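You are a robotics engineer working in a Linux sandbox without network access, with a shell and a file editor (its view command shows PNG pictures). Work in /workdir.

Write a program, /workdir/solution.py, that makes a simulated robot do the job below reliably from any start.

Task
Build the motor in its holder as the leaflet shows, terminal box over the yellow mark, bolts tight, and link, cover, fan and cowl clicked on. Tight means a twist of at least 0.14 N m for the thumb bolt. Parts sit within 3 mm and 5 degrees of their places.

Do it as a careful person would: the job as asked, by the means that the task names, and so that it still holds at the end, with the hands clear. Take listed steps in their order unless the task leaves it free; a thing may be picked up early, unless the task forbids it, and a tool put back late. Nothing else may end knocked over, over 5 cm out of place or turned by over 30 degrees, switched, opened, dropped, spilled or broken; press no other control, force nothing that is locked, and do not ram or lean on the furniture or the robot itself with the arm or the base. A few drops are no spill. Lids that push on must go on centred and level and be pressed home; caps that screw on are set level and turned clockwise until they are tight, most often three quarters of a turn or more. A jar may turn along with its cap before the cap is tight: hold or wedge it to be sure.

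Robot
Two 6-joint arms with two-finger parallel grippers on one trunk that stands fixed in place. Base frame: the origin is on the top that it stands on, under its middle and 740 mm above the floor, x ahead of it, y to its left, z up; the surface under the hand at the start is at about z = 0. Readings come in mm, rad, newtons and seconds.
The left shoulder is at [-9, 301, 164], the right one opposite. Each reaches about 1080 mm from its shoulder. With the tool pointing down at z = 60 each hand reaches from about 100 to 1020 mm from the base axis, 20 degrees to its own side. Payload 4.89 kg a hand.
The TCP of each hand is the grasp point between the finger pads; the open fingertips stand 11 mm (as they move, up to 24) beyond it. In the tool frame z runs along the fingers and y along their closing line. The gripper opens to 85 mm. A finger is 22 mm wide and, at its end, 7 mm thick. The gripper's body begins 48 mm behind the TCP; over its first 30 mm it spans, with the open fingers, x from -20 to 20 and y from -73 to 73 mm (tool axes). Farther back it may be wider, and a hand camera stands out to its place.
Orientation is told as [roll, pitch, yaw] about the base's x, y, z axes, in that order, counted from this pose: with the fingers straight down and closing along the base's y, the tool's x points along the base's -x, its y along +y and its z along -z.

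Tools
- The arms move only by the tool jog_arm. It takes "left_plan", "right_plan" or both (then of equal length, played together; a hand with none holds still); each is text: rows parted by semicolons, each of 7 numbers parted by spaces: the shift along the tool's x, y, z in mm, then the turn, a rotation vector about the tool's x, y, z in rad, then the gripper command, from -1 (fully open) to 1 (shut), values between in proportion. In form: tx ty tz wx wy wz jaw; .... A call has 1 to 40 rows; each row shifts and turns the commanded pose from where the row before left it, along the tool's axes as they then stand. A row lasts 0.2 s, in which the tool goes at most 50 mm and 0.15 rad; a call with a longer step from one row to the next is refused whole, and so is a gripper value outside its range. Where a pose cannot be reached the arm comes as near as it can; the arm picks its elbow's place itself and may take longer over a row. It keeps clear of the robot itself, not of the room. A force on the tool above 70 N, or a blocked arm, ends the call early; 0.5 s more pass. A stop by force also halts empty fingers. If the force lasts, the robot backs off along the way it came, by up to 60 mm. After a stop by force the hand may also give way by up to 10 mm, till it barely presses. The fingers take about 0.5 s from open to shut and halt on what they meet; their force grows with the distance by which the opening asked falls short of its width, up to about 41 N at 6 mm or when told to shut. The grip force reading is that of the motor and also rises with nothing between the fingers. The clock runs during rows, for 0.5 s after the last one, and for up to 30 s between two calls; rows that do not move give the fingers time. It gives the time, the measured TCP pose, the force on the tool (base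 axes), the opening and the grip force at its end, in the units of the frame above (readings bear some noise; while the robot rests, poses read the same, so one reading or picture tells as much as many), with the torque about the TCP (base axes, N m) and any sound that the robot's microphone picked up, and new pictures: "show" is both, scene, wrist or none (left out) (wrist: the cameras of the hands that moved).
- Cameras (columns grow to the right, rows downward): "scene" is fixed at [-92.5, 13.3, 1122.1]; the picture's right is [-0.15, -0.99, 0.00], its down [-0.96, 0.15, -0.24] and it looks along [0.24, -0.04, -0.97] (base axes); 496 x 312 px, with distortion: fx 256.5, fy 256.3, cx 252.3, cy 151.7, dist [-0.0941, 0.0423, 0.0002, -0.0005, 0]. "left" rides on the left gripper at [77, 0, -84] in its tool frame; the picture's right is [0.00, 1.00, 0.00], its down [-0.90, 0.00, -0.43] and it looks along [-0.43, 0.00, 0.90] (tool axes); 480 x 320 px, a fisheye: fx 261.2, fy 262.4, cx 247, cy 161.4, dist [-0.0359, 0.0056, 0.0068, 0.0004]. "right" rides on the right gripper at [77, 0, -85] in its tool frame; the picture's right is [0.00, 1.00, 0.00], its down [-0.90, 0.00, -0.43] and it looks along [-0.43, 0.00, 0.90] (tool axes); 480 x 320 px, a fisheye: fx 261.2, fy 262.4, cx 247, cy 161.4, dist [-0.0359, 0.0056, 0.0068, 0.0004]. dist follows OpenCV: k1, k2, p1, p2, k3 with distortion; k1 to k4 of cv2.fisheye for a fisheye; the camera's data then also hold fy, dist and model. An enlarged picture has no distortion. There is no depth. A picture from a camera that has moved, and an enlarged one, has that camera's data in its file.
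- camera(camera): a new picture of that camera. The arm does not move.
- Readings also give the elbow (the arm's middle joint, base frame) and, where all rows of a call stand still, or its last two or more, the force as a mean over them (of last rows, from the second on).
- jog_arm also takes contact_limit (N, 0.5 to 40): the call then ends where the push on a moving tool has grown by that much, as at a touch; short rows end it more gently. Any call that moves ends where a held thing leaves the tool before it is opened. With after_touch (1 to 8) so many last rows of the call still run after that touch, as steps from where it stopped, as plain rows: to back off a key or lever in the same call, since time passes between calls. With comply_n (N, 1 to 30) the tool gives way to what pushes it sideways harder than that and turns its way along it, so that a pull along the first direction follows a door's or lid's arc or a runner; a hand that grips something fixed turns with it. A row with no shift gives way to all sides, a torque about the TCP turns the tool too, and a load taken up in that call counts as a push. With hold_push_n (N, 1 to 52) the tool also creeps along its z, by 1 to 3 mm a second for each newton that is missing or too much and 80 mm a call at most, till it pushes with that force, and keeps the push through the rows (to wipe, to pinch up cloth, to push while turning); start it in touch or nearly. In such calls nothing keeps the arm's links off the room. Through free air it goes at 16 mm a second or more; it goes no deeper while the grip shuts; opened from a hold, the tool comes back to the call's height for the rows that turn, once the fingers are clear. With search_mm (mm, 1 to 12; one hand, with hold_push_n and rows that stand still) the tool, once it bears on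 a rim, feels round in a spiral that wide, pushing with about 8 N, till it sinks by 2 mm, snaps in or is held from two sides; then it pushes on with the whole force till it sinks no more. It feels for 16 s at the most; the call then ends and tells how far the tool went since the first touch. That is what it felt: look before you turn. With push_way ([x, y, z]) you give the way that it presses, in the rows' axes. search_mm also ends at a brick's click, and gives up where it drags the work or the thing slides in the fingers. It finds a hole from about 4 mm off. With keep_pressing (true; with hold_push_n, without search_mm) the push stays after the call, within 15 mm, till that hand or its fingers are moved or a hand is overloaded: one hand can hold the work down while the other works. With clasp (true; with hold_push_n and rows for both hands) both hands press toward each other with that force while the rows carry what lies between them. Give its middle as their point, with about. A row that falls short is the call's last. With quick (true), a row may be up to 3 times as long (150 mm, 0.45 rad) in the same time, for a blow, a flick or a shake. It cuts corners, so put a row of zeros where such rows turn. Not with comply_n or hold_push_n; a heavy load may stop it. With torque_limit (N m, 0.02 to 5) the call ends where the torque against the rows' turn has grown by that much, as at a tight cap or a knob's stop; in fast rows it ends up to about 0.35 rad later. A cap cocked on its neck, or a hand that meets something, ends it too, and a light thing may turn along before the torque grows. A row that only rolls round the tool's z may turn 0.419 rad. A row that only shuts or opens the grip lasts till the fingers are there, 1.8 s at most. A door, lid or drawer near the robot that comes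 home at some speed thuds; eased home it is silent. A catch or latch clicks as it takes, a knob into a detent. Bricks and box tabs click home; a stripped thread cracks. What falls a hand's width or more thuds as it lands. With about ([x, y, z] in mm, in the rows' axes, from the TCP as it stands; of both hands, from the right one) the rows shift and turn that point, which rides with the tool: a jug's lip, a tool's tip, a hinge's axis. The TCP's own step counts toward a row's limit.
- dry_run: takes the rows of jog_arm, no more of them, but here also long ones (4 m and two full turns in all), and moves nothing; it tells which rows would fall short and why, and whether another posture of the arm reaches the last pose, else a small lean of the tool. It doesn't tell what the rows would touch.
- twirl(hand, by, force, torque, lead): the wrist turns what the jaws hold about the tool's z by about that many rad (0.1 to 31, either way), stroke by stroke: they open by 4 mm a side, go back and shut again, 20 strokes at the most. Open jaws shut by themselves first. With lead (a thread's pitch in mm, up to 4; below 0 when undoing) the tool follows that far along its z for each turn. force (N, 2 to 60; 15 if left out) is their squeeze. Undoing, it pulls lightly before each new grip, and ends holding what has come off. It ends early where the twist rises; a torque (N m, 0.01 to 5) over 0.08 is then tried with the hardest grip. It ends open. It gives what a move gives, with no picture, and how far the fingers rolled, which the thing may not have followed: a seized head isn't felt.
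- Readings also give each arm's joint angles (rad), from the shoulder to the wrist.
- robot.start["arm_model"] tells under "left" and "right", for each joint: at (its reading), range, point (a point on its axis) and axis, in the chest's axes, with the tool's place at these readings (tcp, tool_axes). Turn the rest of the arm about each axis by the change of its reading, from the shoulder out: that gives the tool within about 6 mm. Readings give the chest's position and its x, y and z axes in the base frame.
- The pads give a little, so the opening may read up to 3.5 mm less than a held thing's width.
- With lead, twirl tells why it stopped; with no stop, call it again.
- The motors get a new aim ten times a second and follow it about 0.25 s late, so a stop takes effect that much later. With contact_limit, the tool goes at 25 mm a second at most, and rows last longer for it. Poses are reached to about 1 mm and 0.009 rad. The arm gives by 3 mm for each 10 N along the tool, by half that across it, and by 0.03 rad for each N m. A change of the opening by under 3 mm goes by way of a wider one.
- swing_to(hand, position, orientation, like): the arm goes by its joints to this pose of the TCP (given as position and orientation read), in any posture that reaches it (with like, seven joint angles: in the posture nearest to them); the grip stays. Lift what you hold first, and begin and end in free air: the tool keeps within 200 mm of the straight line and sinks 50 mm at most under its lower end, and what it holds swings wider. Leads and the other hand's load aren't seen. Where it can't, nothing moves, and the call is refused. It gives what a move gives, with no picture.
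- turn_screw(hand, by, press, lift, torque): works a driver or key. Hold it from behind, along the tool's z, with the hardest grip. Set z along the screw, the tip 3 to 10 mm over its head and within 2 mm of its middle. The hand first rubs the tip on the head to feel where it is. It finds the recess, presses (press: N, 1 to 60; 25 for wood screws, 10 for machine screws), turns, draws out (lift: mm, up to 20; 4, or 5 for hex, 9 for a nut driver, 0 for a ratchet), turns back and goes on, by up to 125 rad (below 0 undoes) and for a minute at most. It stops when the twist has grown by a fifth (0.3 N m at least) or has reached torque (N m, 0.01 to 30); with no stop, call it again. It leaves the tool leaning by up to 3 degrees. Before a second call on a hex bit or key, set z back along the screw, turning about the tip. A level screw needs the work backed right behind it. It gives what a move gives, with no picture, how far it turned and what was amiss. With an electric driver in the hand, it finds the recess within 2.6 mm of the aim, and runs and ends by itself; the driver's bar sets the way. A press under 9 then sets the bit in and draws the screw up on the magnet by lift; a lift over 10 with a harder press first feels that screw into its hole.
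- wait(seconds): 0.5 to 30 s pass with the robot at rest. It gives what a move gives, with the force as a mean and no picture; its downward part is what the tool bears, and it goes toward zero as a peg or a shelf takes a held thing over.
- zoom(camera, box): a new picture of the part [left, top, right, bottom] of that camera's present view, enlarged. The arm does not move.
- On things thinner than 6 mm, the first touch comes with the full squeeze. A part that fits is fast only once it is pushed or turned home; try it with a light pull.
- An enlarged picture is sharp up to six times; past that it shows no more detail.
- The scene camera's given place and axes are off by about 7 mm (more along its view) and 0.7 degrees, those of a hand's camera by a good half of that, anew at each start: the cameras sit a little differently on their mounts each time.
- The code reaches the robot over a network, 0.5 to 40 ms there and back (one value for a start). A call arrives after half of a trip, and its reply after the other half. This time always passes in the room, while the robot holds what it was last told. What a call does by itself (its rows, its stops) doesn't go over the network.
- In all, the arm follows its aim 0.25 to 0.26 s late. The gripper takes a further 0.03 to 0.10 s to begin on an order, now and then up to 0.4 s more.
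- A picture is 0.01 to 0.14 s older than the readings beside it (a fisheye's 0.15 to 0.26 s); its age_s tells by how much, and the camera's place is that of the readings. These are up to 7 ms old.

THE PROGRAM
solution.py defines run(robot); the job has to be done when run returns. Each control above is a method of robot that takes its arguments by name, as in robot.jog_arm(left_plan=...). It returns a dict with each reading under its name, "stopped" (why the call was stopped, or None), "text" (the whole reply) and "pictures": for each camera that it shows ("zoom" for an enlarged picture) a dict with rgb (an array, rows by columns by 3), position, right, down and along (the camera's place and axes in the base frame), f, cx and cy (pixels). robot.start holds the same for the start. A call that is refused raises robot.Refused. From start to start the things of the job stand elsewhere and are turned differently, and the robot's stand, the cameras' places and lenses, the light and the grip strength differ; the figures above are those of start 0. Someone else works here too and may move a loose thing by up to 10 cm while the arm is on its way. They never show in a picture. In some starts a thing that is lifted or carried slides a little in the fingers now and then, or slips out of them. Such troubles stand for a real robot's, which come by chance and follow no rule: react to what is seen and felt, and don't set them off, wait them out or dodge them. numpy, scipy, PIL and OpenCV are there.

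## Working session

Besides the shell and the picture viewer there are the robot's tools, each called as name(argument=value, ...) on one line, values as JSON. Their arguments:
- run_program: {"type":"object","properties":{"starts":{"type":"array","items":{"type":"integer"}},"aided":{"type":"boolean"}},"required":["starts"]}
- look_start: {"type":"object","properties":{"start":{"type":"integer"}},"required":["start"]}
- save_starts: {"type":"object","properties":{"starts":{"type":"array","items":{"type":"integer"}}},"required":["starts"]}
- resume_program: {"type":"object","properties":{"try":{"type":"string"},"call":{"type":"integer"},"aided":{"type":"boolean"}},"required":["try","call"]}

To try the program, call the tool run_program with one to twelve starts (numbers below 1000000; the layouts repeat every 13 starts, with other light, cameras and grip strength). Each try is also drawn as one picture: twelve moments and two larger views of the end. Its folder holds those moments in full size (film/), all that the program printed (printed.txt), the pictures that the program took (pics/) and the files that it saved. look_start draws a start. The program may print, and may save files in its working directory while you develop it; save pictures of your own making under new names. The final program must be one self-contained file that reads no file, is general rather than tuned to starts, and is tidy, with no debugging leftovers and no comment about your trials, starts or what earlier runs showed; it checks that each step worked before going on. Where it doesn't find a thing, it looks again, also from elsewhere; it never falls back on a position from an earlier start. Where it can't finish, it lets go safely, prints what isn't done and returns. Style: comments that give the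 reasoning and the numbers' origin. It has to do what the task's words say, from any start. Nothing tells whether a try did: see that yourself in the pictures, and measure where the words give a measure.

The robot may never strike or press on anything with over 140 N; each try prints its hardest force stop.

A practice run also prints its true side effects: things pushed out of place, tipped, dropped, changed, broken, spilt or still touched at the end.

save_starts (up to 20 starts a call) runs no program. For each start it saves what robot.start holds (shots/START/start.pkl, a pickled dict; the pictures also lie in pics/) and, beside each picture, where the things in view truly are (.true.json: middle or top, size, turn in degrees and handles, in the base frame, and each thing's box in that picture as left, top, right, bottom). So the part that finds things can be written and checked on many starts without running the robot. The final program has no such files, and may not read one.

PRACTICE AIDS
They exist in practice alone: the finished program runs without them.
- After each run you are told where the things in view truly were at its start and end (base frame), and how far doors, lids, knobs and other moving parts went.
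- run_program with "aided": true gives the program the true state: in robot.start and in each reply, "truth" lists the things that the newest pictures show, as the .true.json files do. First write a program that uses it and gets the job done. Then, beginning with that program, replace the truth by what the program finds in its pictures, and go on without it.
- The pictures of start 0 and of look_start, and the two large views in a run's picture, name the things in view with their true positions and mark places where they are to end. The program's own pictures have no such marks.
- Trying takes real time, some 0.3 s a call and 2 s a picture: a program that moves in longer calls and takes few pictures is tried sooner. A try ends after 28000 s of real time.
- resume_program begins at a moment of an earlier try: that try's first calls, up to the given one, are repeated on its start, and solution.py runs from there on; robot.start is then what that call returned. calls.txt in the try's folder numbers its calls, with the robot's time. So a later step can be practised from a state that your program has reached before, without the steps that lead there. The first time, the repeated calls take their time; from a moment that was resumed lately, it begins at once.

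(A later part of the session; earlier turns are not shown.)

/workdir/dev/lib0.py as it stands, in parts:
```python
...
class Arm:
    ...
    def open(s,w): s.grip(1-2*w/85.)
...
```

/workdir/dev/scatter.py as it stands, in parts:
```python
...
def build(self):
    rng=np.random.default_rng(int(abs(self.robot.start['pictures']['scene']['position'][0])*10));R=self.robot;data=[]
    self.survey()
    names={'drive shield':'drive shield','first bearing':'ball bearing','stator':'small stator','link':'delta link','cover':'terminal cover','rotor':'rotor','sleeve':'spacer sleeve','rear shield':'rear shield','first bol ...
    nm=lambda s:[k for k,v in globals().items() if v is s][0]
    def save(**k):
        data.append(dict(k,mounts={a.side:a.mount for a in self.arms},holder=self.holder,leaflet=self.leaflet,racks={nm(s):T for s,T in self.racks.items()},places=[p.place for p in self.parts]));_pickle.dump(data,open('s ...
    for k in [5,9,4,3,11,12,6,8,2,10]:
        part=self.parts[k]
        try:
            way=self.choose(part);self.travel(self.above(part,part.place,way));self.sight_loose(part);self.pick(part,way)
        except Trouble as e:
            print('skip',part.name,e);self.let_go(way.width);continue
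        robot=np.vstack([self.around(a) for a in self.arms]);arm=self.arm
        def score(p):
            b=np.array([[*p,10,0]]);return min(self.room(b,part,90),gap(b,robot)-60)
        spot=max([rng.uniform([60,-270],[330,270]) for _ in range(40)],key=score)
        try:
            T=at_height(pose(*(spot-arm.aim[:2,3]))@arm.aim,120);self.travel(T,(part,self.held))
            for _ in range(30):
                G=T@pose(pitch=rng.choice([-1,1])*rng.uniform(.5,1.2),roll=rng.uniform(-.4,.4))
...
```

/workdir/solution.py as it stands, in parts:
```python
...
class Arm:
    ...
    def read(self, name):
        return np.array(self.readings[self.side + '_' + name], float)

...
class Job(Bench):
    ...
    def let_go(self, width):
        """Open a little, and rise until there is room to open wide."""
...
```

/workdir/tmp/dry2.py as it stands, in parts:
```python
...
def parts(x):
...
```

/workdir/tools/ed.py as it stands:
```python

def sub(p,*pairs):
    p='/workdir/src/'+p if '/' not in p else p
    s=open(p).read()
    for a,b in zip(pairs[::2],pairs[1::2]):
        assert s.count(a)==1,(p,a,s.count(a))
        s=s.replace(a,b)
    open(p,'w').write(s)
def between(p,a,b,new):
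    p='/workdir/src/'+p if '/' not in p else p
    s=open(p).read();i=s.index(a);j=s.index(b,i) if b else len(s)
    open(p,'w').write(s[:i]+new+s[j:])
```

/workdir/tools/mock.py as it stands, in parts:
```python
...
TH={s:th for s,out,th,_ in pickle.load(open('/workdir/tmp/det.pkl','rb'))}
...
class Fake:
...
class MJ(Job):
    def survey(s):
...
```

run_program(starts=[27,28,31,32,33,34,36,37], aided=true)

```text
start 27: the program crashed; ended at 62 s after 35 calls; force stops 0; side effects: none; picture: runs/028_start27/film.png
truly, at the start (base frame, mm): drive shield middle [9.0, 135.0, 9.0], turned -91.0 degrees; ball bearing middle [221.0, 331.0, 17.0], turned -79.0 degrees; small stator middle [291.0, 198.0, 20.0], turned -80.0 degrees; rotor middle [288.0, -152.0, 58.0], turned -108.0 degrees; spacer sleeve middle [323.0, 350.0, 18.0], turned -79.0 degrees; ball bearing middle [272.0, 340.0, 17.0], turned -79.0 degrees; rear shield middle [29.0, -140.0, 13.0], turned -86.0 degrees; thumb bolt middle [305.0, -99.0, 42.0], turned -108.0 degrees; thumb bolt middle [271.0, -206.0, 42.0], turned -108.0 degrees; delta link middle [159.0, 206.0, 10.0], turned -79.0 degrees; terminal cover middle [74.0, 211.0, 13.0], turned -99.0 degrees; fan middle [99.0, -171.0, 9.0], turned -93.0 degrees; fan cowl middle [183.0, -325.0, 13.0], turned -63.0 degrees; leaflet middle [508.0, 61.0, 133.0], turned -96.0 degrees; safety goggles middle [528.0, -440.0, 37.0], turned -105.0 degrees
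truly, at the end (base frame, mm): drive shield middle [9.0, 135.0, 9.0], turned -91.0 degrees; ball bearing middle [221.0, 331.0, 17.0], turned -79.0 degrees; small stator middle [291.0, 198.0, 20.0], turned -80.0 degrees; rotor middle [288.0, -152.0, 58.0], turned -108.0 degrees; spacer sleeve middle [323.0, 350.0, 18.0], turned -79.0 degrees; ball bearing middle [272.0, 340.0, 17.0], turned -79.0 degrees; rear shield middle [29.0, -140.0, 13.0], turned -86.0 degrees; thumb bolt middle [305.0, -99.0, 42.0], turned -108.0 degrees; thumb bolt middle [271.0, -206.0, 42.0], turned -108.0 degrees; delta link middle [159.0, 206.0, 10.0], turned -79.0 degrees; terminal cover middle [74.0, 211.0, 13.0], turned -99.0 degrees; fan middle [99.0, -171.0, 9.0], turned -93.0 degrees; fan cowl middle [183.0, -325.0, 13.0], turned -63.0 degrees; drilled block middle [288.0, -152.0, 17.0], turned -108.0 degrees; leaflet middle [508.0, 61.0, 133.0], turned -96.0 degrees; bearing plate middle [272.0, 340.0, 9.0], turned -79.0 degrees
real time 156 cpu 26

Traceback (most recent call last):
  File "solution.py", line 1690, in run
    try: _run(_Rec(robot))
         ~~~~^^^^^^^^^^^^^
  File "solution.py", line 1574, in run
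    job.build()
    ~~~~~~~~~^^
  File "solution.py", line 1629, in build
    way=self.choose(part);self.travel(self.above(part,part.place,way));self.sight_loose(part);self.pick(part,way)
  File "solution.py", line 1614, in _c2
    t=_time.process_time();w=_ch(s,part);g=w.grip
                             ~~~^^^^^^^^
  File "solution.py", line 1200, in choose
    for way in self.options(part):
               ~~~~~~~~~~~~^^^^^^
  File "solution.py", line 1181, in options
    seat, spins = self.seat(part), range(0, 360, part.shape.period or 30)
                  ~~~~~~~~~^^^^^^
  File "solution.py", line 1095, in seat
    mouth = part.host.play @ raised(ideal, part.entry)
            ~~~~~~~~~~~~~~~^~~~~~~~~~~~~~~~~~~~~~~~~~~
ValueError: matmul: Input operand 0 does not have enough dimensions (has 0, gufunc core with signature (n?,k),(k,m?)->(n?,m?) requires 1)

start 28: the program crashed; ended at 62 s after 35 calls; force stops 0; side effects: none; picture: runs/028_start28/film.png
truly, at the start (base frame, mm): drive shield middle [5.0, 111.0, 9.0], turned -87.0 degrees; ball bearing middle [280.0, 269.0, 17.0], turned -75.0 degrees; small stator middle [187.0, 140.0, 20.0], turned -55.0 degrees; rotor middle [306.0, -216.0, 58.0], turned -106.0 degrees; spacer sleeve middle [381.0, 295.0, 18.0], turned -75.0 degrees; ball bearing middle [330.0, 282.0, 17.0], turned -75.0 degrees; thumb bolt middle [322.0, -162.0, 42.0], turned -106.0 degrees; thumb bolt middle [290.0, -270.0, 42.0], turned -106.0 degrees; delta link middle [123.0, 303.0, 10.0], turned -51.0 degrees; terminal cover middle [144.0, 248.0, 13.0], turned -73.0 degrees; fan middle [131.0, -174.0, 9.0], turned -76.0 degrees; fan cowl middle [239.0, -375.0, 13.0], turned -94.0 degrees; leaflet middle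 [514.0, -26.0, 133.0], turned -92.0 degrees; safety goggles middle [528.0, -490.0, 37.0], turned -105.0 degrees; drilled block middle [306.0, -216.0, 17.0], turned -106.0 degrees
truly, at the end (base frame, mm): drive shield middle [5.0, 111.0, 9.0], turned -87.0 degrees; ball bearing middle [280.0, 269.0, 17.0], turned -75.0 degrees; small stator middle [187.0, 140.0, 20.0], turned -55.0 degrees; rotor middle [306.0, -216.0, 58.0], turned -106.0 degrees; spacer sleeve middle [381.0, 295.0, 18.0], turned -75.0 degrees; ball bearing middle [330.0, 282.0, 17.0], turned -75.0 degrees; rear shield middle [28.0, -182.0, 13.0], turned -113.0 degrees; thumb bolt middle [322.0, -162.0, 42.0], turned -106.0 degrees; thumb bolt middle [290.0, -270.0, 42.0], turned -106.0 degrees; delta link middle [123.0, 303.0, 10.0], turned -51.0 degrees; terminal cover middle [144.0, 248.0, 13.0], turned -73.0 degrees; fan middle [131.0, -174.0, 9.0], turned -76.0 degrees; fan cowl middle [239.0, -375.0, 13.0], turned -94.0 degrees; drilled block middle [306.0, -216.0, 17.0], turned -106.0 degrees; leaflet middle [514.0, -26.0, 133.0], turned -92.0 degrees; bearing plate middle [330.0, 282.0, 9.0], turned -75.0 degrees
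real time 157 cpu 27

Traceback (most recent call last):
  File "solution.py", line 1690, in run
    try: _run(_Rec(robot))
         ~~~~^^^^^^^^^^^^^
  File "solution.py", line 1574, in run
    job.build()
    ~~~~~~~~~^^
  File "solution.py", line 1629, in build
    way=self.choose(part);self.travel(self.above(part,part.place,way));self.sight_loose(part);self.pick(part,way)
  File "solution.py", line 1614, in _c2
    t=_time.process_time();w=_ch(s,part);g=w.grip
                             ~~~^^^^^^^^
  File "solution.py", line 1200, in choose
    for way in self.options(part):
               ~~~~~~~~~~~~^^^^^^
  File "solution.py", line 1181, in options
    seat, spins = self.seat(part), range(0, 360, part.shape.period or 30)
                  ~~~~~~~~~^^^^^^
  File "solution.py", line 1095, in seat
    mouth = part.host.play @ raised(ideal, part.entry)
            ~~~~~~~~~~~~~~~^~~~~~~~~~~~~~~~~~~~~~~~~~~
ValueError: matmul: Input operand 0 does not have enough dimensions (has 0, gufunc core with signature (n?,k),(k,m?)->(n?,m?) requires 1)

start 31: the program crashed; ended at 62 s after 35 calls; force stops 0; side effects: none; picture: runs/028_start31/film.png
truly, at the start (base frame, mm): drive shield middle [115.0, 101.0, 9.0], turned -64.0 degrees; ball bearing middle [249.0, 248.0, 17.0], turned -66.0 degrees; small stator middle [247.0, 118.0, 20.0], turned -85.0 degrees; rotor middle [253.0, -204.0, 58.0], turned -76.0 degrees; spacer sleeve middle [344.0, 290.0, 18.0], turned -66.0 degrees; ball bearing middle [297.0, 269.0, 17.0], turned -66.0 degrees; rear shield middle [36.0, -200.0, 13.0], turned -78.0 degrees; thumb bolt middle [239.0, -150.0, 42.0], turned -76.0 degrees; thumb bolt middle [266.0, -258.0, 42.0], turned -76.0 degrees; delta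 link middle [18.0, 145.0, 10.0], turned -103.0 degrees; terminal cover middle [115.0, 259.0, 13.0], turned -86.0 degrees; fan middle [156.0, -214.0, 9.0], turned -54.0 degrees; fan cowl middle [175.0, -349.0, 13.0], turned -61.0 degrees; leaflet middle [478.0, -57.0, 133.0], turned -77.0 degrees; safety goggles middle [528.0, -490.0, 37.0], turned -105.0 degrees; drilled block middle [253.0, -204.0, 17.0], turned -76.0 degrees
truly, at the end (base frame, mm): drive shield middle [115.0, 101.0, 9.0], turned -64.0 degrees; ball bearing middle [249.0, 248.0, 17.0], turned -66.0 degrees; small stator middle [247.0, 118.0, 20.0], turned -85.0 degrees; rotor middle [253.0, -204.0, 58.0], turned -76.0 degrees; spacer sleeve middle [344.0, 290.0, 18.0], turned -66.0 degrees; ball bearing middle [297.0, 269.0, 17.0], turned -66.0 degrees; rear shield middle [36.0, -200.0, 13.0], turned -78.0 degrees; thumb bolt middle [239.0, -150.0, 42.0], turned -76.0 degrees; thumb bolt middle [266.0, -258.0, 42.0], turned -76.0 degrees; delta link middle [18.0, 145.0, 10.0], turned -103.0 degrees; terminal cover middle [115.0, 259.0, 13.0], turned -86.0 degrees; fan middle [156.0, -214.0, 9.0], turned -54.0 degrees; fan cowl middle [175.0, -349.0, 13.0], turned -61.0 degrees; drilled block middle [253.0, -204.0, 17.0], turned -76.0 degrees; leaflet middle [478.0, -57.0, 133.0], turned -77.0 degrees; bearing plate middle [297.0, 269.0, 9.0], turned -66.0 degrees
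real time 150 cpu 27

Traceback (most recent call last):
  File "solution.py", line 1690, in run
    try: _run(_Rec(robot))
         ~~~~^^^^^^^^^^^^^
  File "solution.py", line 1574, in run
    job.build()
    ~~~~~~~~~^^
  File "solution.py", line 1629, in build
    way=self.choose(part);self.travel(self.above(part,part.place,way));self.sight_loose(part);self.pick(part,way)
  File "solution.py", line 1614, in _c2
    t=_time.process_time();w=_ch(s,part);g=w.grip
                             ~~~^^^^^^^^
  File "solution.py", line 1200, in choose
    for way in self.options(part):
               ~~~~~~~~~~~~^^^^^^
  File "solution.py", line 1181, in options
    seat, spins = self.seat(part), range(0, 360, part.shape.period or 30)
                  ~~~~~~~~~^^^^^^
  File "solution.py", line 1095, in seat
    mouth = part.host.play @ raised(ideal, part.entry)
            ~~~~~~~~~~~~~~~^~~~~~~~~~~~~~~~~~~~~~~~~~~
ValueError: matmul: Input operand 0 does not have enough dimensions (has 0, gufunc core with signature (n?,k),(k,m?)->(n?,m?) requires 1)

start 32: the program crashed; ended at 61 s after 35 calls; force stops 0; side effects: none; picture: runs/028_start32/film.png
truly, at the start (base frame, mm): drive shield middle [25.0, 166.0, 9.0], turned -109.0 degrees; ball bearing middle [191.0, 340.0, 17.0], turned -87.0 degrees; small stator middle [207.0, 181.0, 20.0], turned -73.0 degrees; rotor middle [347.0, -92.0, 58.0], turned -82.0 degrees; spacer sleeve middle [295.0, 345.0, 18.0], turned -87.0 degrees; ball bearing middle [243.0, 342.0, 17.0], turned -87.0 degrees; rear shield middle [13.0, -171.0, 13.0], turned -104.0 degrees; thumb bolt middle [340.0, -36.0, 42.0], turned -82.0 degrees; thumb bolt middle [355.0, -148.0, 42.0], turned -82.0 degrees; delta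 link middle [118.0, 203.0, 10.0], turned -104.0 degrees; terminal cover middle [86.0, 292.0, 13.0], turned -81.0 degrees; fan middle [120.0, -172.0, 9.0], turned -127.0 degrees; fan cowl middle [233.0, -317.0, 13.0], turned -89.0 degrees; leaflet middle [504.0, -1.0, 133.0], turned -88.0 degrees; safety goggles middle [528.0, -440.0, 37.0], turned -105.0 degrees; drilled block middle [347.0, -92.0, 17.0], turned -82.0 degrees
truly, at the end (base frame, mm): drive shield middle [25.0, 166.0, 9.0], turned -109.0 degrees; ball bearing middle [191.0, 340.0, 17.0], turned -87.0 degrees; small stator middle [207.0, 181.0, 20.0], turned -73.0 degrees; rotor middle [347.0, -92.0, 58.0], turned -82.0 degrees; spacer sleeve middle [295.0, 345.0, 18.0], turned -87.0 degrees; ball bearing middle [243.0, 342.0, 17.0], turned -87.0 degrees; rear shield middle [13.0, -171.0, 13.0], turned -104.0 degrees; thumb bolt middle [340.0, -36.0, 42.0], turned -82.0 degrees; thumb bolt middle [355.0, -148.0, 42.0], turned -82.0 degrees; delta link middle [118.0, 203.0, 10.0], turned -104.0 degrees; terminal cover middle [86.0, 292.0, 13.0], turned -81.0 degrees; fan middle [120.0, -172.0, 9.0], turned -127.0 degrees; fan cowl middle [233.0, -317.0, 13.0], turned -89.0 degrees; drilled block middle [347.0, -92.0, 17.0], turned -82.0 degrees; leaflet middle [504.0, -1.0, 133.0], turned -88.0 degrees; bearing plate middle [243.0, 342.0, 9.0], turned -87.0 degrees
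real time 155 cpu 27

Traceback (most recent call last):
  File "solution.py", line 1690, in run
    try: _run(_Rec(robot))
         ~~~~^^^^^^^^^^^^^
  File "solution.py", line 1574, in run
    job.build()
    ~~~~~~~~~^^
  File "solution.py", line 1629, in build
    way=self.choose(part);self.travel(self.above(part,part.place,way));self.sight_loose(part);self.pick(part,way)
  File "solution.py", line 1614, in _c2
    t=_time.process_time();w=_ch(s,part);g=w.grip
                             ~~~^^^^^^^^
  File "solution.py", line 1200, in choose
    for way in self.options(part):
               ~~~~~~~~~~~~^^^^^^
  File "solution.py", line 1181, in options
    seat, spins = self.seat(part), range(0, 360, part.shape.period or 30)
                  ~~~~~~~~~^^^^^^
  File "solution.py", line 1095, in seat
    mouth = part.host.play @ raised(ideal, part.entry)
            ~~~~~~~~~~~~~~~^~~~~~~~~~~~~~~~~~~~~~~~~~~
ValueError: matmul: Input operand 0 does not have enough dimensions (has 0, gufunc core with signature (n?,k),(k,m?)->(n?,m?) requires 1)

start 33: the program crashed; ended at 63 s after 35 calls; force stops 0; side effects: none; picture: runs/028_start33/film.png
truly, at the start (base frame, mm): drive shield middle [66.0, 153.0, 9.0], turned -70.0 degrees; ball bearing middle [201.0, 392.0, 17.0], turned -89.0 degrees; small stator middle [218.0, 221.0, 20.0], turned -72.0 degrees; rotor middle [279.0, -54.0, 58.0], turned -127.0 degrees; spacer sleeve middle [305.0, 395.0, 18.0], turned -89.0 degrees; ball bearing middle [253.0, 393.0, 17.0], turned -89.0 degrees; rear shield middle [59.0, -111.0, 13.0], turned -109.0 degrees; thumb bolt middle [313.0, -9.0, 42.0], turned -127.0 degrees; thumb bolt middle [246.0, -99.0, 42.0], turned -127.0 degrees; delta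 link middle [137.0, 254.0, 10.0], turned -60.0 degrees; fan middle [155.0, -147.0, 9.0], turned -65.0 degrees; fan cowl middle [183.0, -267.0, 13.0], turned -121.0 degrees; leaflet middle [478.0, 138.0, 133.0], turned -94.0 degrees; safety goggles middle [528.0, -390.0, 37.0], turned -105.0 degrees; drilled block middle [279.0, -54.0, 17.0], turned -127.0 degrees; bearing plate middle [253.0, 393.0, 9.0], turned -89.0 degrees
truly, at the end (base frame, mm): drive shield middle [66.0, 153.0, 9.0], turned -70.0 degrees; ball bearing middle [201.0, 392.0, 17.0], turned -89.0 degrees; small stator middle [218.0, 221.0, 20.0], turned -72.0 degrees; rotor middle [279.0, -54.0, 58.0], turned -127.0 degrees; spacer sleeve middle [305.0, 395.0, 18.0], turned -89.0 degrees; ball bearing middle [253.0, 393.0, 17.0], turned -89.0 degrees; rear shield middle [59.0, -111.0, 13.0], turned -109.0 degrees; thumb bolt middle [313.0, -9.0, 42.0], turned -127.0 degrees; thumb bolt middle [246.0, -99.0, 42.0], turned -127.0 degrees; delta link middle [137.0, 254.0, 10.0], turned -60.0 degrees; terminal cover middle [126.0, 304.0, 13.0], turned -78.0 degrees; fan middle [155.0, -147.0, 9.0], turned -65.0 degrees; fan cowl middle [183.0, -267.0, 13.0], turned -121.0 degrees; drilled block middle [279.0, -54.0, 17.0], turned -127.0 degrees; leaflet middle [478.0, 138.0, 133.0], turned -94.0 degrees; bearing plate middle [253.0, 393.0, 9.0], turned -89.0 degrees
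real time 152 cpu 27

Traceback (most recent call last):
  File "solution.py", line 1690, in run
    try: _run(_Rec(robot))
         ~~~~^^^^^^^^^^^^^
  File "solution.py", line 1574, in run
    job.build()
    ~~~~~~~~~^^
  File "solution.py", line 1629, in build
    way=self.choose(part);self.travel(self.above(part,part.place,way));self.sight_loose(part);self.pick(part,way)
  File "solution.py", line 1614, in _c2
    t=_time.process_time();w=_ch(s,part);g=w.grip
                             ~~~^^^^^^^^
  File "solution.py", line 1200, in choose
    for way in self.options(part):
               ~~~~~~~~~~~~^^^^^^
  File "solution.py", line 1181, in options
    seat, spins = self.seat(part), range(0, 360, part.shape.period or 30)
                  ~~~~~~~~~^^^^^^
  File "solution.py", line 1095, in seat
    mouth = part.host.play @ raised(ideal, part.entry)
            ~~~~~~~~~~~~~~~^~~~~~~~~~~~~~~~~~~~~~~~~~~
ValueError: matmul: Input operand 0 does not have enough dimensions (has 0, gufunc core with signature (n?,k),(k,m?)->(n?,m?) requires 1)

start 34: the program crashed; ended at 63 s after 35 calls; force stops 0; side effects: none; picture: runs/028_start34/film.png
truly, at the start (base frame, mm): drive shield middle [174.0, 227.0, 9.0], turned -109.0 degrees; ball bearing middle [249.0, 363.0, 17.0], turned -91.0 degrees; small stator middle [290.0, 256.0, 20.0], turned -92.0 degrees; rotor middle [284.0, -159.0, 58.0], turned -117.0 degrees; spacer sleeve middle [353.0, 361.0, 18.0], turned -91.0 degrees; ball bearing middle [301.0, 362.0, 17.0], turned -91.0 degrees; rear shield middle [77.0, -121.0, 13.0], turned -99.0 degrees; thumb bolt middle [309.0, -109.0, 42.0], turned -117.0 degrees; thumb bolt middle [259.0, -209.0, 42.0], turned -117.0 degrees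; terminal cover middle [18.0, 219.0, 13.0], turned -85.0 degrees; fan middle [174.0, -66.0, 9.0], turned -84.0 degrees; fan cowl middle [33.0, -235.0, 13.0], turned -78.0 degrees; leaflet middle [497.0, 1.0, 133.0], turned -86.0 degrees; safety goggles middle [528.0, -390.0, 37.0], turned -105.0 degrees; bearing plate middle [301.0, 362.0, 9.0], turned -91.0 degrees; drilled block middle [284.0, -159.0, 17.0], turned -117.0 degrees
truly, at the end (base frame, mm): drive shield middle [174.0, 227.0, 9.0], turned -109.0 degrees; ball bearing middle [249.0, 363.0, 17.0], turned -91.0 degrees; small stator middle [290.0, 256.0, 20.0], turned -92.0 degrees; rotor middle [284.0, -159.0, 58.0], turned -117.0 degrees; spacer sleeve middle [353.0, 361.0, 18.0], turned -91.0 degrees; ball bearing middle [301.0, 362.0, 17.0], turned -91.0 degrees; rear shield middle [77.0, -121.0, 13.0], turned -99.0 degrees; thumb bolt middle [309.0, -109.0, 42.0], turned -117.0 degrees; thumb bolt middle [259.0, -209.0, 42.0], turned -117.0 degrees; delta link middle [36.0, 267.0, 10.0], turned -79.0 degrees; terminal cover middle [18.0, 219.0, 13.0], turned -85.0 degrees; fan middle [174.0, -66.0, 9.0], turned -84.0 degrees; fan cowl middle [33.0, -235.0, 13.0], turned -78.0 degrees; leaflet middle [497.0, 1.0, 133.0], turned -86.0 degrees; drilled block middle [284.0, -159.0, 17.0], turned -117.0 degrees; bearing plate middle [301.0, 362.0, 9.0], turned -91.0 degrees
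real time 154 cpu 27

Traceback (most recent call last):
  File "solution.py", line 1690, in run
    try: _run(_Rec(robot))
         ~~~~^^^^^^^^^^^^^
  File "solution.py", line 1574, in run
    job.build()
    ~~~~~~~~~^^
  File "solution.py", line 1629, in build
    way=self.choose(part);self.travel(self.above(part,part.place,way));self.sight_loose(part);self.pick(part,way)
  File "solution.py", line 1614, in _c2
    t=_time.process_time();w=_ch(s,part);g=w.grip
                             ~~~^^^^^^^^
  File "solution.py", line 1200, in choose
    for way in self.options(part):
               ~~~~~~~~~~~~^^^^^^
  File "solution.py", line 1181, in options
    seat, spins = self.seat(part), range(0, 360, part.shape.period or 30)
                  ~~~~~~~~~^^^^^^
  File "solution.py", line 1095, in seat
    mouth = part.host.play @ raised(ideal, part.entry)
            ~~~~~~~~~~~~~~~^~~~~~~~~~~~~~~~~~~~~~~~~~~
ValueError: matmul: Input operand 0 does not have enough dimensions (has 0, gufunc core with signature (n?,k),(k,m?)->(n?,m?) requires 1)

start 36: the program crashed; ended at 62 s after 35 calls; force stops 0; side effects: none; picture: runs/028_start36/film.png
truly, at the start (base frame, mm): drive shield middle [150.0, 128.0, 9.0], turned -66.0 degrees; ball bearing middle [223.0, 299.0, 17.0], turned -81.0 degrees; small stator middle [265.0, 162.0, 20.0], turned -82.0 degrees; rotor middle [281.0, -251.0, 58.0], turned -115.0 degrees; spacer sleeve middle [325.0, 315.0, 18.0], turned -81.0 degrees; ball bearing middle [274.0, 307.0, 17.0], turned -81.0 degrees; rear shield middle [25.0, -142.0, 13.0], turned -122.0 degrees; thumb bolt middle [305.0, -200.0, 42.0], turned -115.0 degrees; thumb bolt middle [257.0, -301.0, 42.0], turned -115.0 degrees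; delta link middle [17.0, 166.0, 10.0], turned -84.0 degrees; terminal cover middle [148.0, 220.0, 13.0], turned -105.0 degrees; fan middle [135.0, -173.0, 9.0], turned -67.0 degrees; fan cowl middle [90.0, -287.0, 13.0], turned -88.0 degrees; safety goggles middle [528.0, -490.0, 37.0], turned -105.0 degrees; leaflet middle [508.0, -43.0, 133.0], turned -88.0 degrees; drilled block middle [281.0, -251.0, 17.0], turned -115.0 degrees
truly, at the end (base frame, mm): drive shield middle [150.0, 128.0, 9.0], turned -66.0 degrees; ball bearing middle [223.0, 299.0, 17.0], turned -81.0 degrees; small stator middle [265.0, 162.0, 20.0], turned -82.0 degrees; rotor middle [281.0, -251.0, 58.0], turned -115.0 degrees; spacer sleeve middle [325.0, 315.0, 18.0], turned -81.0 degrees; ball bearing middle [274.0, 307.0, 17.0], turned -81.0 degrees; rear shield middle [25.0, -142.0, 13.0], turned -122.0 degrees; thumb bolt middle [305.0, -200.0, 42.0], turned -115.0 degrees; thumb bolt middle [257.0, -301.0, 42.0], turned -115.0 degrees; delta link middle [17.0, 166.0, 10.0], turned -84.0 degrees; terminal cover middle [148.0, 220.0, 13.0], turned -105.0 degrees; fan middle [135.0, -173.0, 9.0], turned -67.0 degrees; fan cowl middle [90.0, -287.0, 13.0], turned -88.0 degrees; leaflet middle [508.0, -43.0, 133.0], turned -88.0 degrees; drilled block middle [281.0, -251.0, 17.0], turned -115.0 degrees; bearing plate middle [274.0, 307.0, 9.0], turned -81.0 degrees
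real time 148 cpu 28

Traceback (most recent call last):
  File "solution.py", line 1690, in run
    try: _run(_Rec(robot))
         ~~~~^^^^^^^^^^^^^
  File "solution.py", line 1574, in run
    job.build()
    ~~~~~~~~~^^
  File "solution.py", line 1629, in build
    way=self.choose(part);self.travel(self.above(part,part.place,way));self.sight_loose(part);self.pick(part,way)
  File "solution.py", line 1614, in _c2
    t=_time.process_time();w=_ch(s,part);g=w.grip
                             ~~~^^^^^^^^
  File "solution.py", line 1200, in choose
    for way in self.options(part):
               ~~~~~~~~~~~~^^^^^^
  File "solution.py", line 1181, in options
    seat, spins = self.seat(part), range(0, 360, part.shape.period or 30)
                  ~~~~~~~~~^^^^^^
  File "solution.py", line 1095, in seat
    mouth = part.host.play @ raised(ideal, part.entry)
            ~~~~~~~~~~~~~~~^~~~~~~~~~~~~~~~~~~~~~~~~~~
ValueError: matmul: Input operand 0 does not have enough dimensions (has 0, gufunc core with signature (n?,k),(k,m?)->(n?,m?) requires 1)

start 37: the program crashed; ended at 62 s after 35 calls; force stops 0; side effects: none; picture: runs/028_start37/film.png
truly, at the start (base frame, mm): drive shield middle [258.0, -54.0, 9.0], turned 126.0 degrees; ball bearing middle [87.0, -173.0, 17.0], turned 95.0 degrees; small stator middle [114.0, -50.0, 20.0], turned 99.0 degrees; rotor middle [4.0, 207.0, 58.0], turned 83.0 degrees; ball bearing middle [35.0, -178.0, 17.0], turned 95.0 degrees; rear shield middle [286.0, 276.0, 13.0], turned 73.0 degrees; thumb bolt middle [-3.0, 151.0, 42.0], turned 83.0 degrees; thumb bolt middle [11.0, 262.0, 42.0], turned 83.0 degrees; delta link middle [216.0, -212.0, 10.0], turned 104.0 degrees; terminal cover middle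 [209.0, -164.0, 13.0], turned 93.0 degrees; fan middle [160.0, 277.0, 9.0], turned 120.0 degrees; fan cowl middle [228.0, 441.0, 13.0], turned 111.0 degrees
truly, at the end (base frame, mm): drive shield middle [258.0, -54.0, 9.0], turned 126.0 degrees; ball bearing middle [87.0, -173.0, 17.0], turned 95.0 degrees; small stator middle [114.0, -50.0, 20.0], turned 99.0 degrees; rotor middle [4.0, 207.0, 58.0], turned 83.0 degrees; ball bearing middle [35.0, -178.0, 17.0], turned 95.0 degrees; rear shield middle [286.0, 276.0, 13.0], turned 73.0 degrees; thumb bolt middle [-3.0, 151.0, 42.0], turned 83.0 degrees; delta link middle [216.0, -212.0, 10.0], turned 104.0 degrees; terminal cover middle [209.0, -164.0, 13.0], turned 93.0 degrees; fan middle [160.0, 277.0, 9.0], turned 120.0 degrees; fan cowl middle [228.0, 441.0, 13.0], turned 111.0 degrees; drilled block middle [4.0, 207.0, 17.0], turned 83.0 degrees; leaflet middle [-166.0, 25.0, 133.0], turned 90.0 degrees; bearing plate middle [35.0, -178.0, 9.0], turned 95.0 degrees
real time 156 cpu 25

Traceback (most recent call last):
  File "solution.py", line 1690, in run
    try: _run(_Rec(robot))
         ~~~~^^^^^^^^^^^^^
  File "solution.py", line 1574, in run
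    job.build()
    ~~~~~~~~~^^
  File "solution.py", line 1629, in build
    way=self.choose(part);self.travel(self.above(part,part.place,way));self.sight_loose(part);self.pick(part,way)
  File "solution.py", line 1614, in _c2
    t=_time.process_time();w=_ch(s,part);g=w.grip
                             ~~~^^^^^^^^
  File "solution.py", line 1200, in choose
    for way in self.options(part):
               ~~~~~~~~~~~~^^^^^^
  File "solution.py", line 1181, in options
    seat, spins = self.seat(part), range(0, 360, part.shape.period or 30)
                  ~~~~~~~~~^^^^^^
  File "solution.py", line 1095, in seat
    mouth = part.host.play @ raised(ideal, part.entry)
            ~~~~~~~~~~~~~~~^~~~~~~~~~~~~~~~~~~~~~~~~~~
ValueError: matmul: Input operand 0 does not have enough dimensions (has 0, gufunc core with signature (n?,k),(k,m?)->(n?,m?) requires 1)
```

```bash
cd /workdir && export OMP_NUM_THREADS=1 OPENBLAS_NUM_THREADS=1 && python - <<'E'
exec(open('tools/ed.py').read())
sub('/workdir/dev/scatter.py',"    self.survey()\n","    self.survey()\n    for p in self.parts: p.host=None\n",
"        part=self.parts[k]\n","        part=self.parts[k]\n        if part.place is None: continue\n",
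"print('skip',part.name,e);self.let_go(way.width);continue","print('skip',part.name,e);self.let_go(40);continue")
E
cat > tmp/ms.py <<'E'
__name__='x'
exec(open('/workdir/tools/mock.py').read())
import pickle as _pickle,types
exec(open('/workdir/dev/scatter.py').read())
os.chdir('/workdir/tmp')
MJ.look=lambda s,*a:types.SimpleNamespace(n=1)
Fake.wait=lambda s,**k:0
for l in (1,11):
    R=Fake(l);R.truth=TH[l];J=R.J=MJ(R);J.l=l;J.log=[];J.W=np.eye(4);J.build()
E
timeout 400 python tmp/ms.py 2>&1 | tail -22 | cut -c1-150;  cat src/*.py dev/hooks.py dev/scatter.py dev/dbg.py > solution.py
```

```text
fell rotor [ 178. -220.] ([288.0, -152.0, 58.0], 0)
fell first bolt [ 189. -219.] ([305.0, -99.0, 42.0], 0)
fell cover [327.  63.] ([74.0, 211.0, 13.0], 0)
fell link [166. 192.] ([159.0, 206.0, 10.0], 0)
fell fan [ 174. -142.] ([99.0, -171.0, 9.0], 0)
fell cowl [ 190. -152.] ([183.0, -325.0, 13.0], 0)
fell sleeve [314.  61.] ([323.0, 350.0, 18.0], 0)
fell rear shield [ 172. -197.] ([29.0, -140.0, 13.0], 0)
fell stator [261. 170.] ([291.0, 198.0, 20.0], 0)
fell second bolt [319.  -6.] ([271.0, -206.0, 42.0], 0)
fell rotor [257. 124.] ([4.0, 207.0, 58.0], 0)
fell first bolt [312.  94.] ([-3.0, 151.0, 42.0], 0)
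fell cover [329. 120.] ([209.0, -164.0, 13.0], 0)
fell link [ 327. -262.] ([216.0, -212.0, 10.0], 0)
fell fan [282.  71.] ([160.0, 277.0, 9.0], 0)
fell cowl [261.  65.] ([228.0, 441.0, 13.0], 0)
fell sleeve [291.  65.] ([-17.0, -183.0, 18.0], 0)
fell rear shield [315. 221.] ([286.0, 276.0, 13.0], 0)
fell stator [325.  71.] ([114.0, -50.0, 20.0], 0)
fell second bolt [272. 112.] ([11.0, 262.0, 42.0], 0)
```

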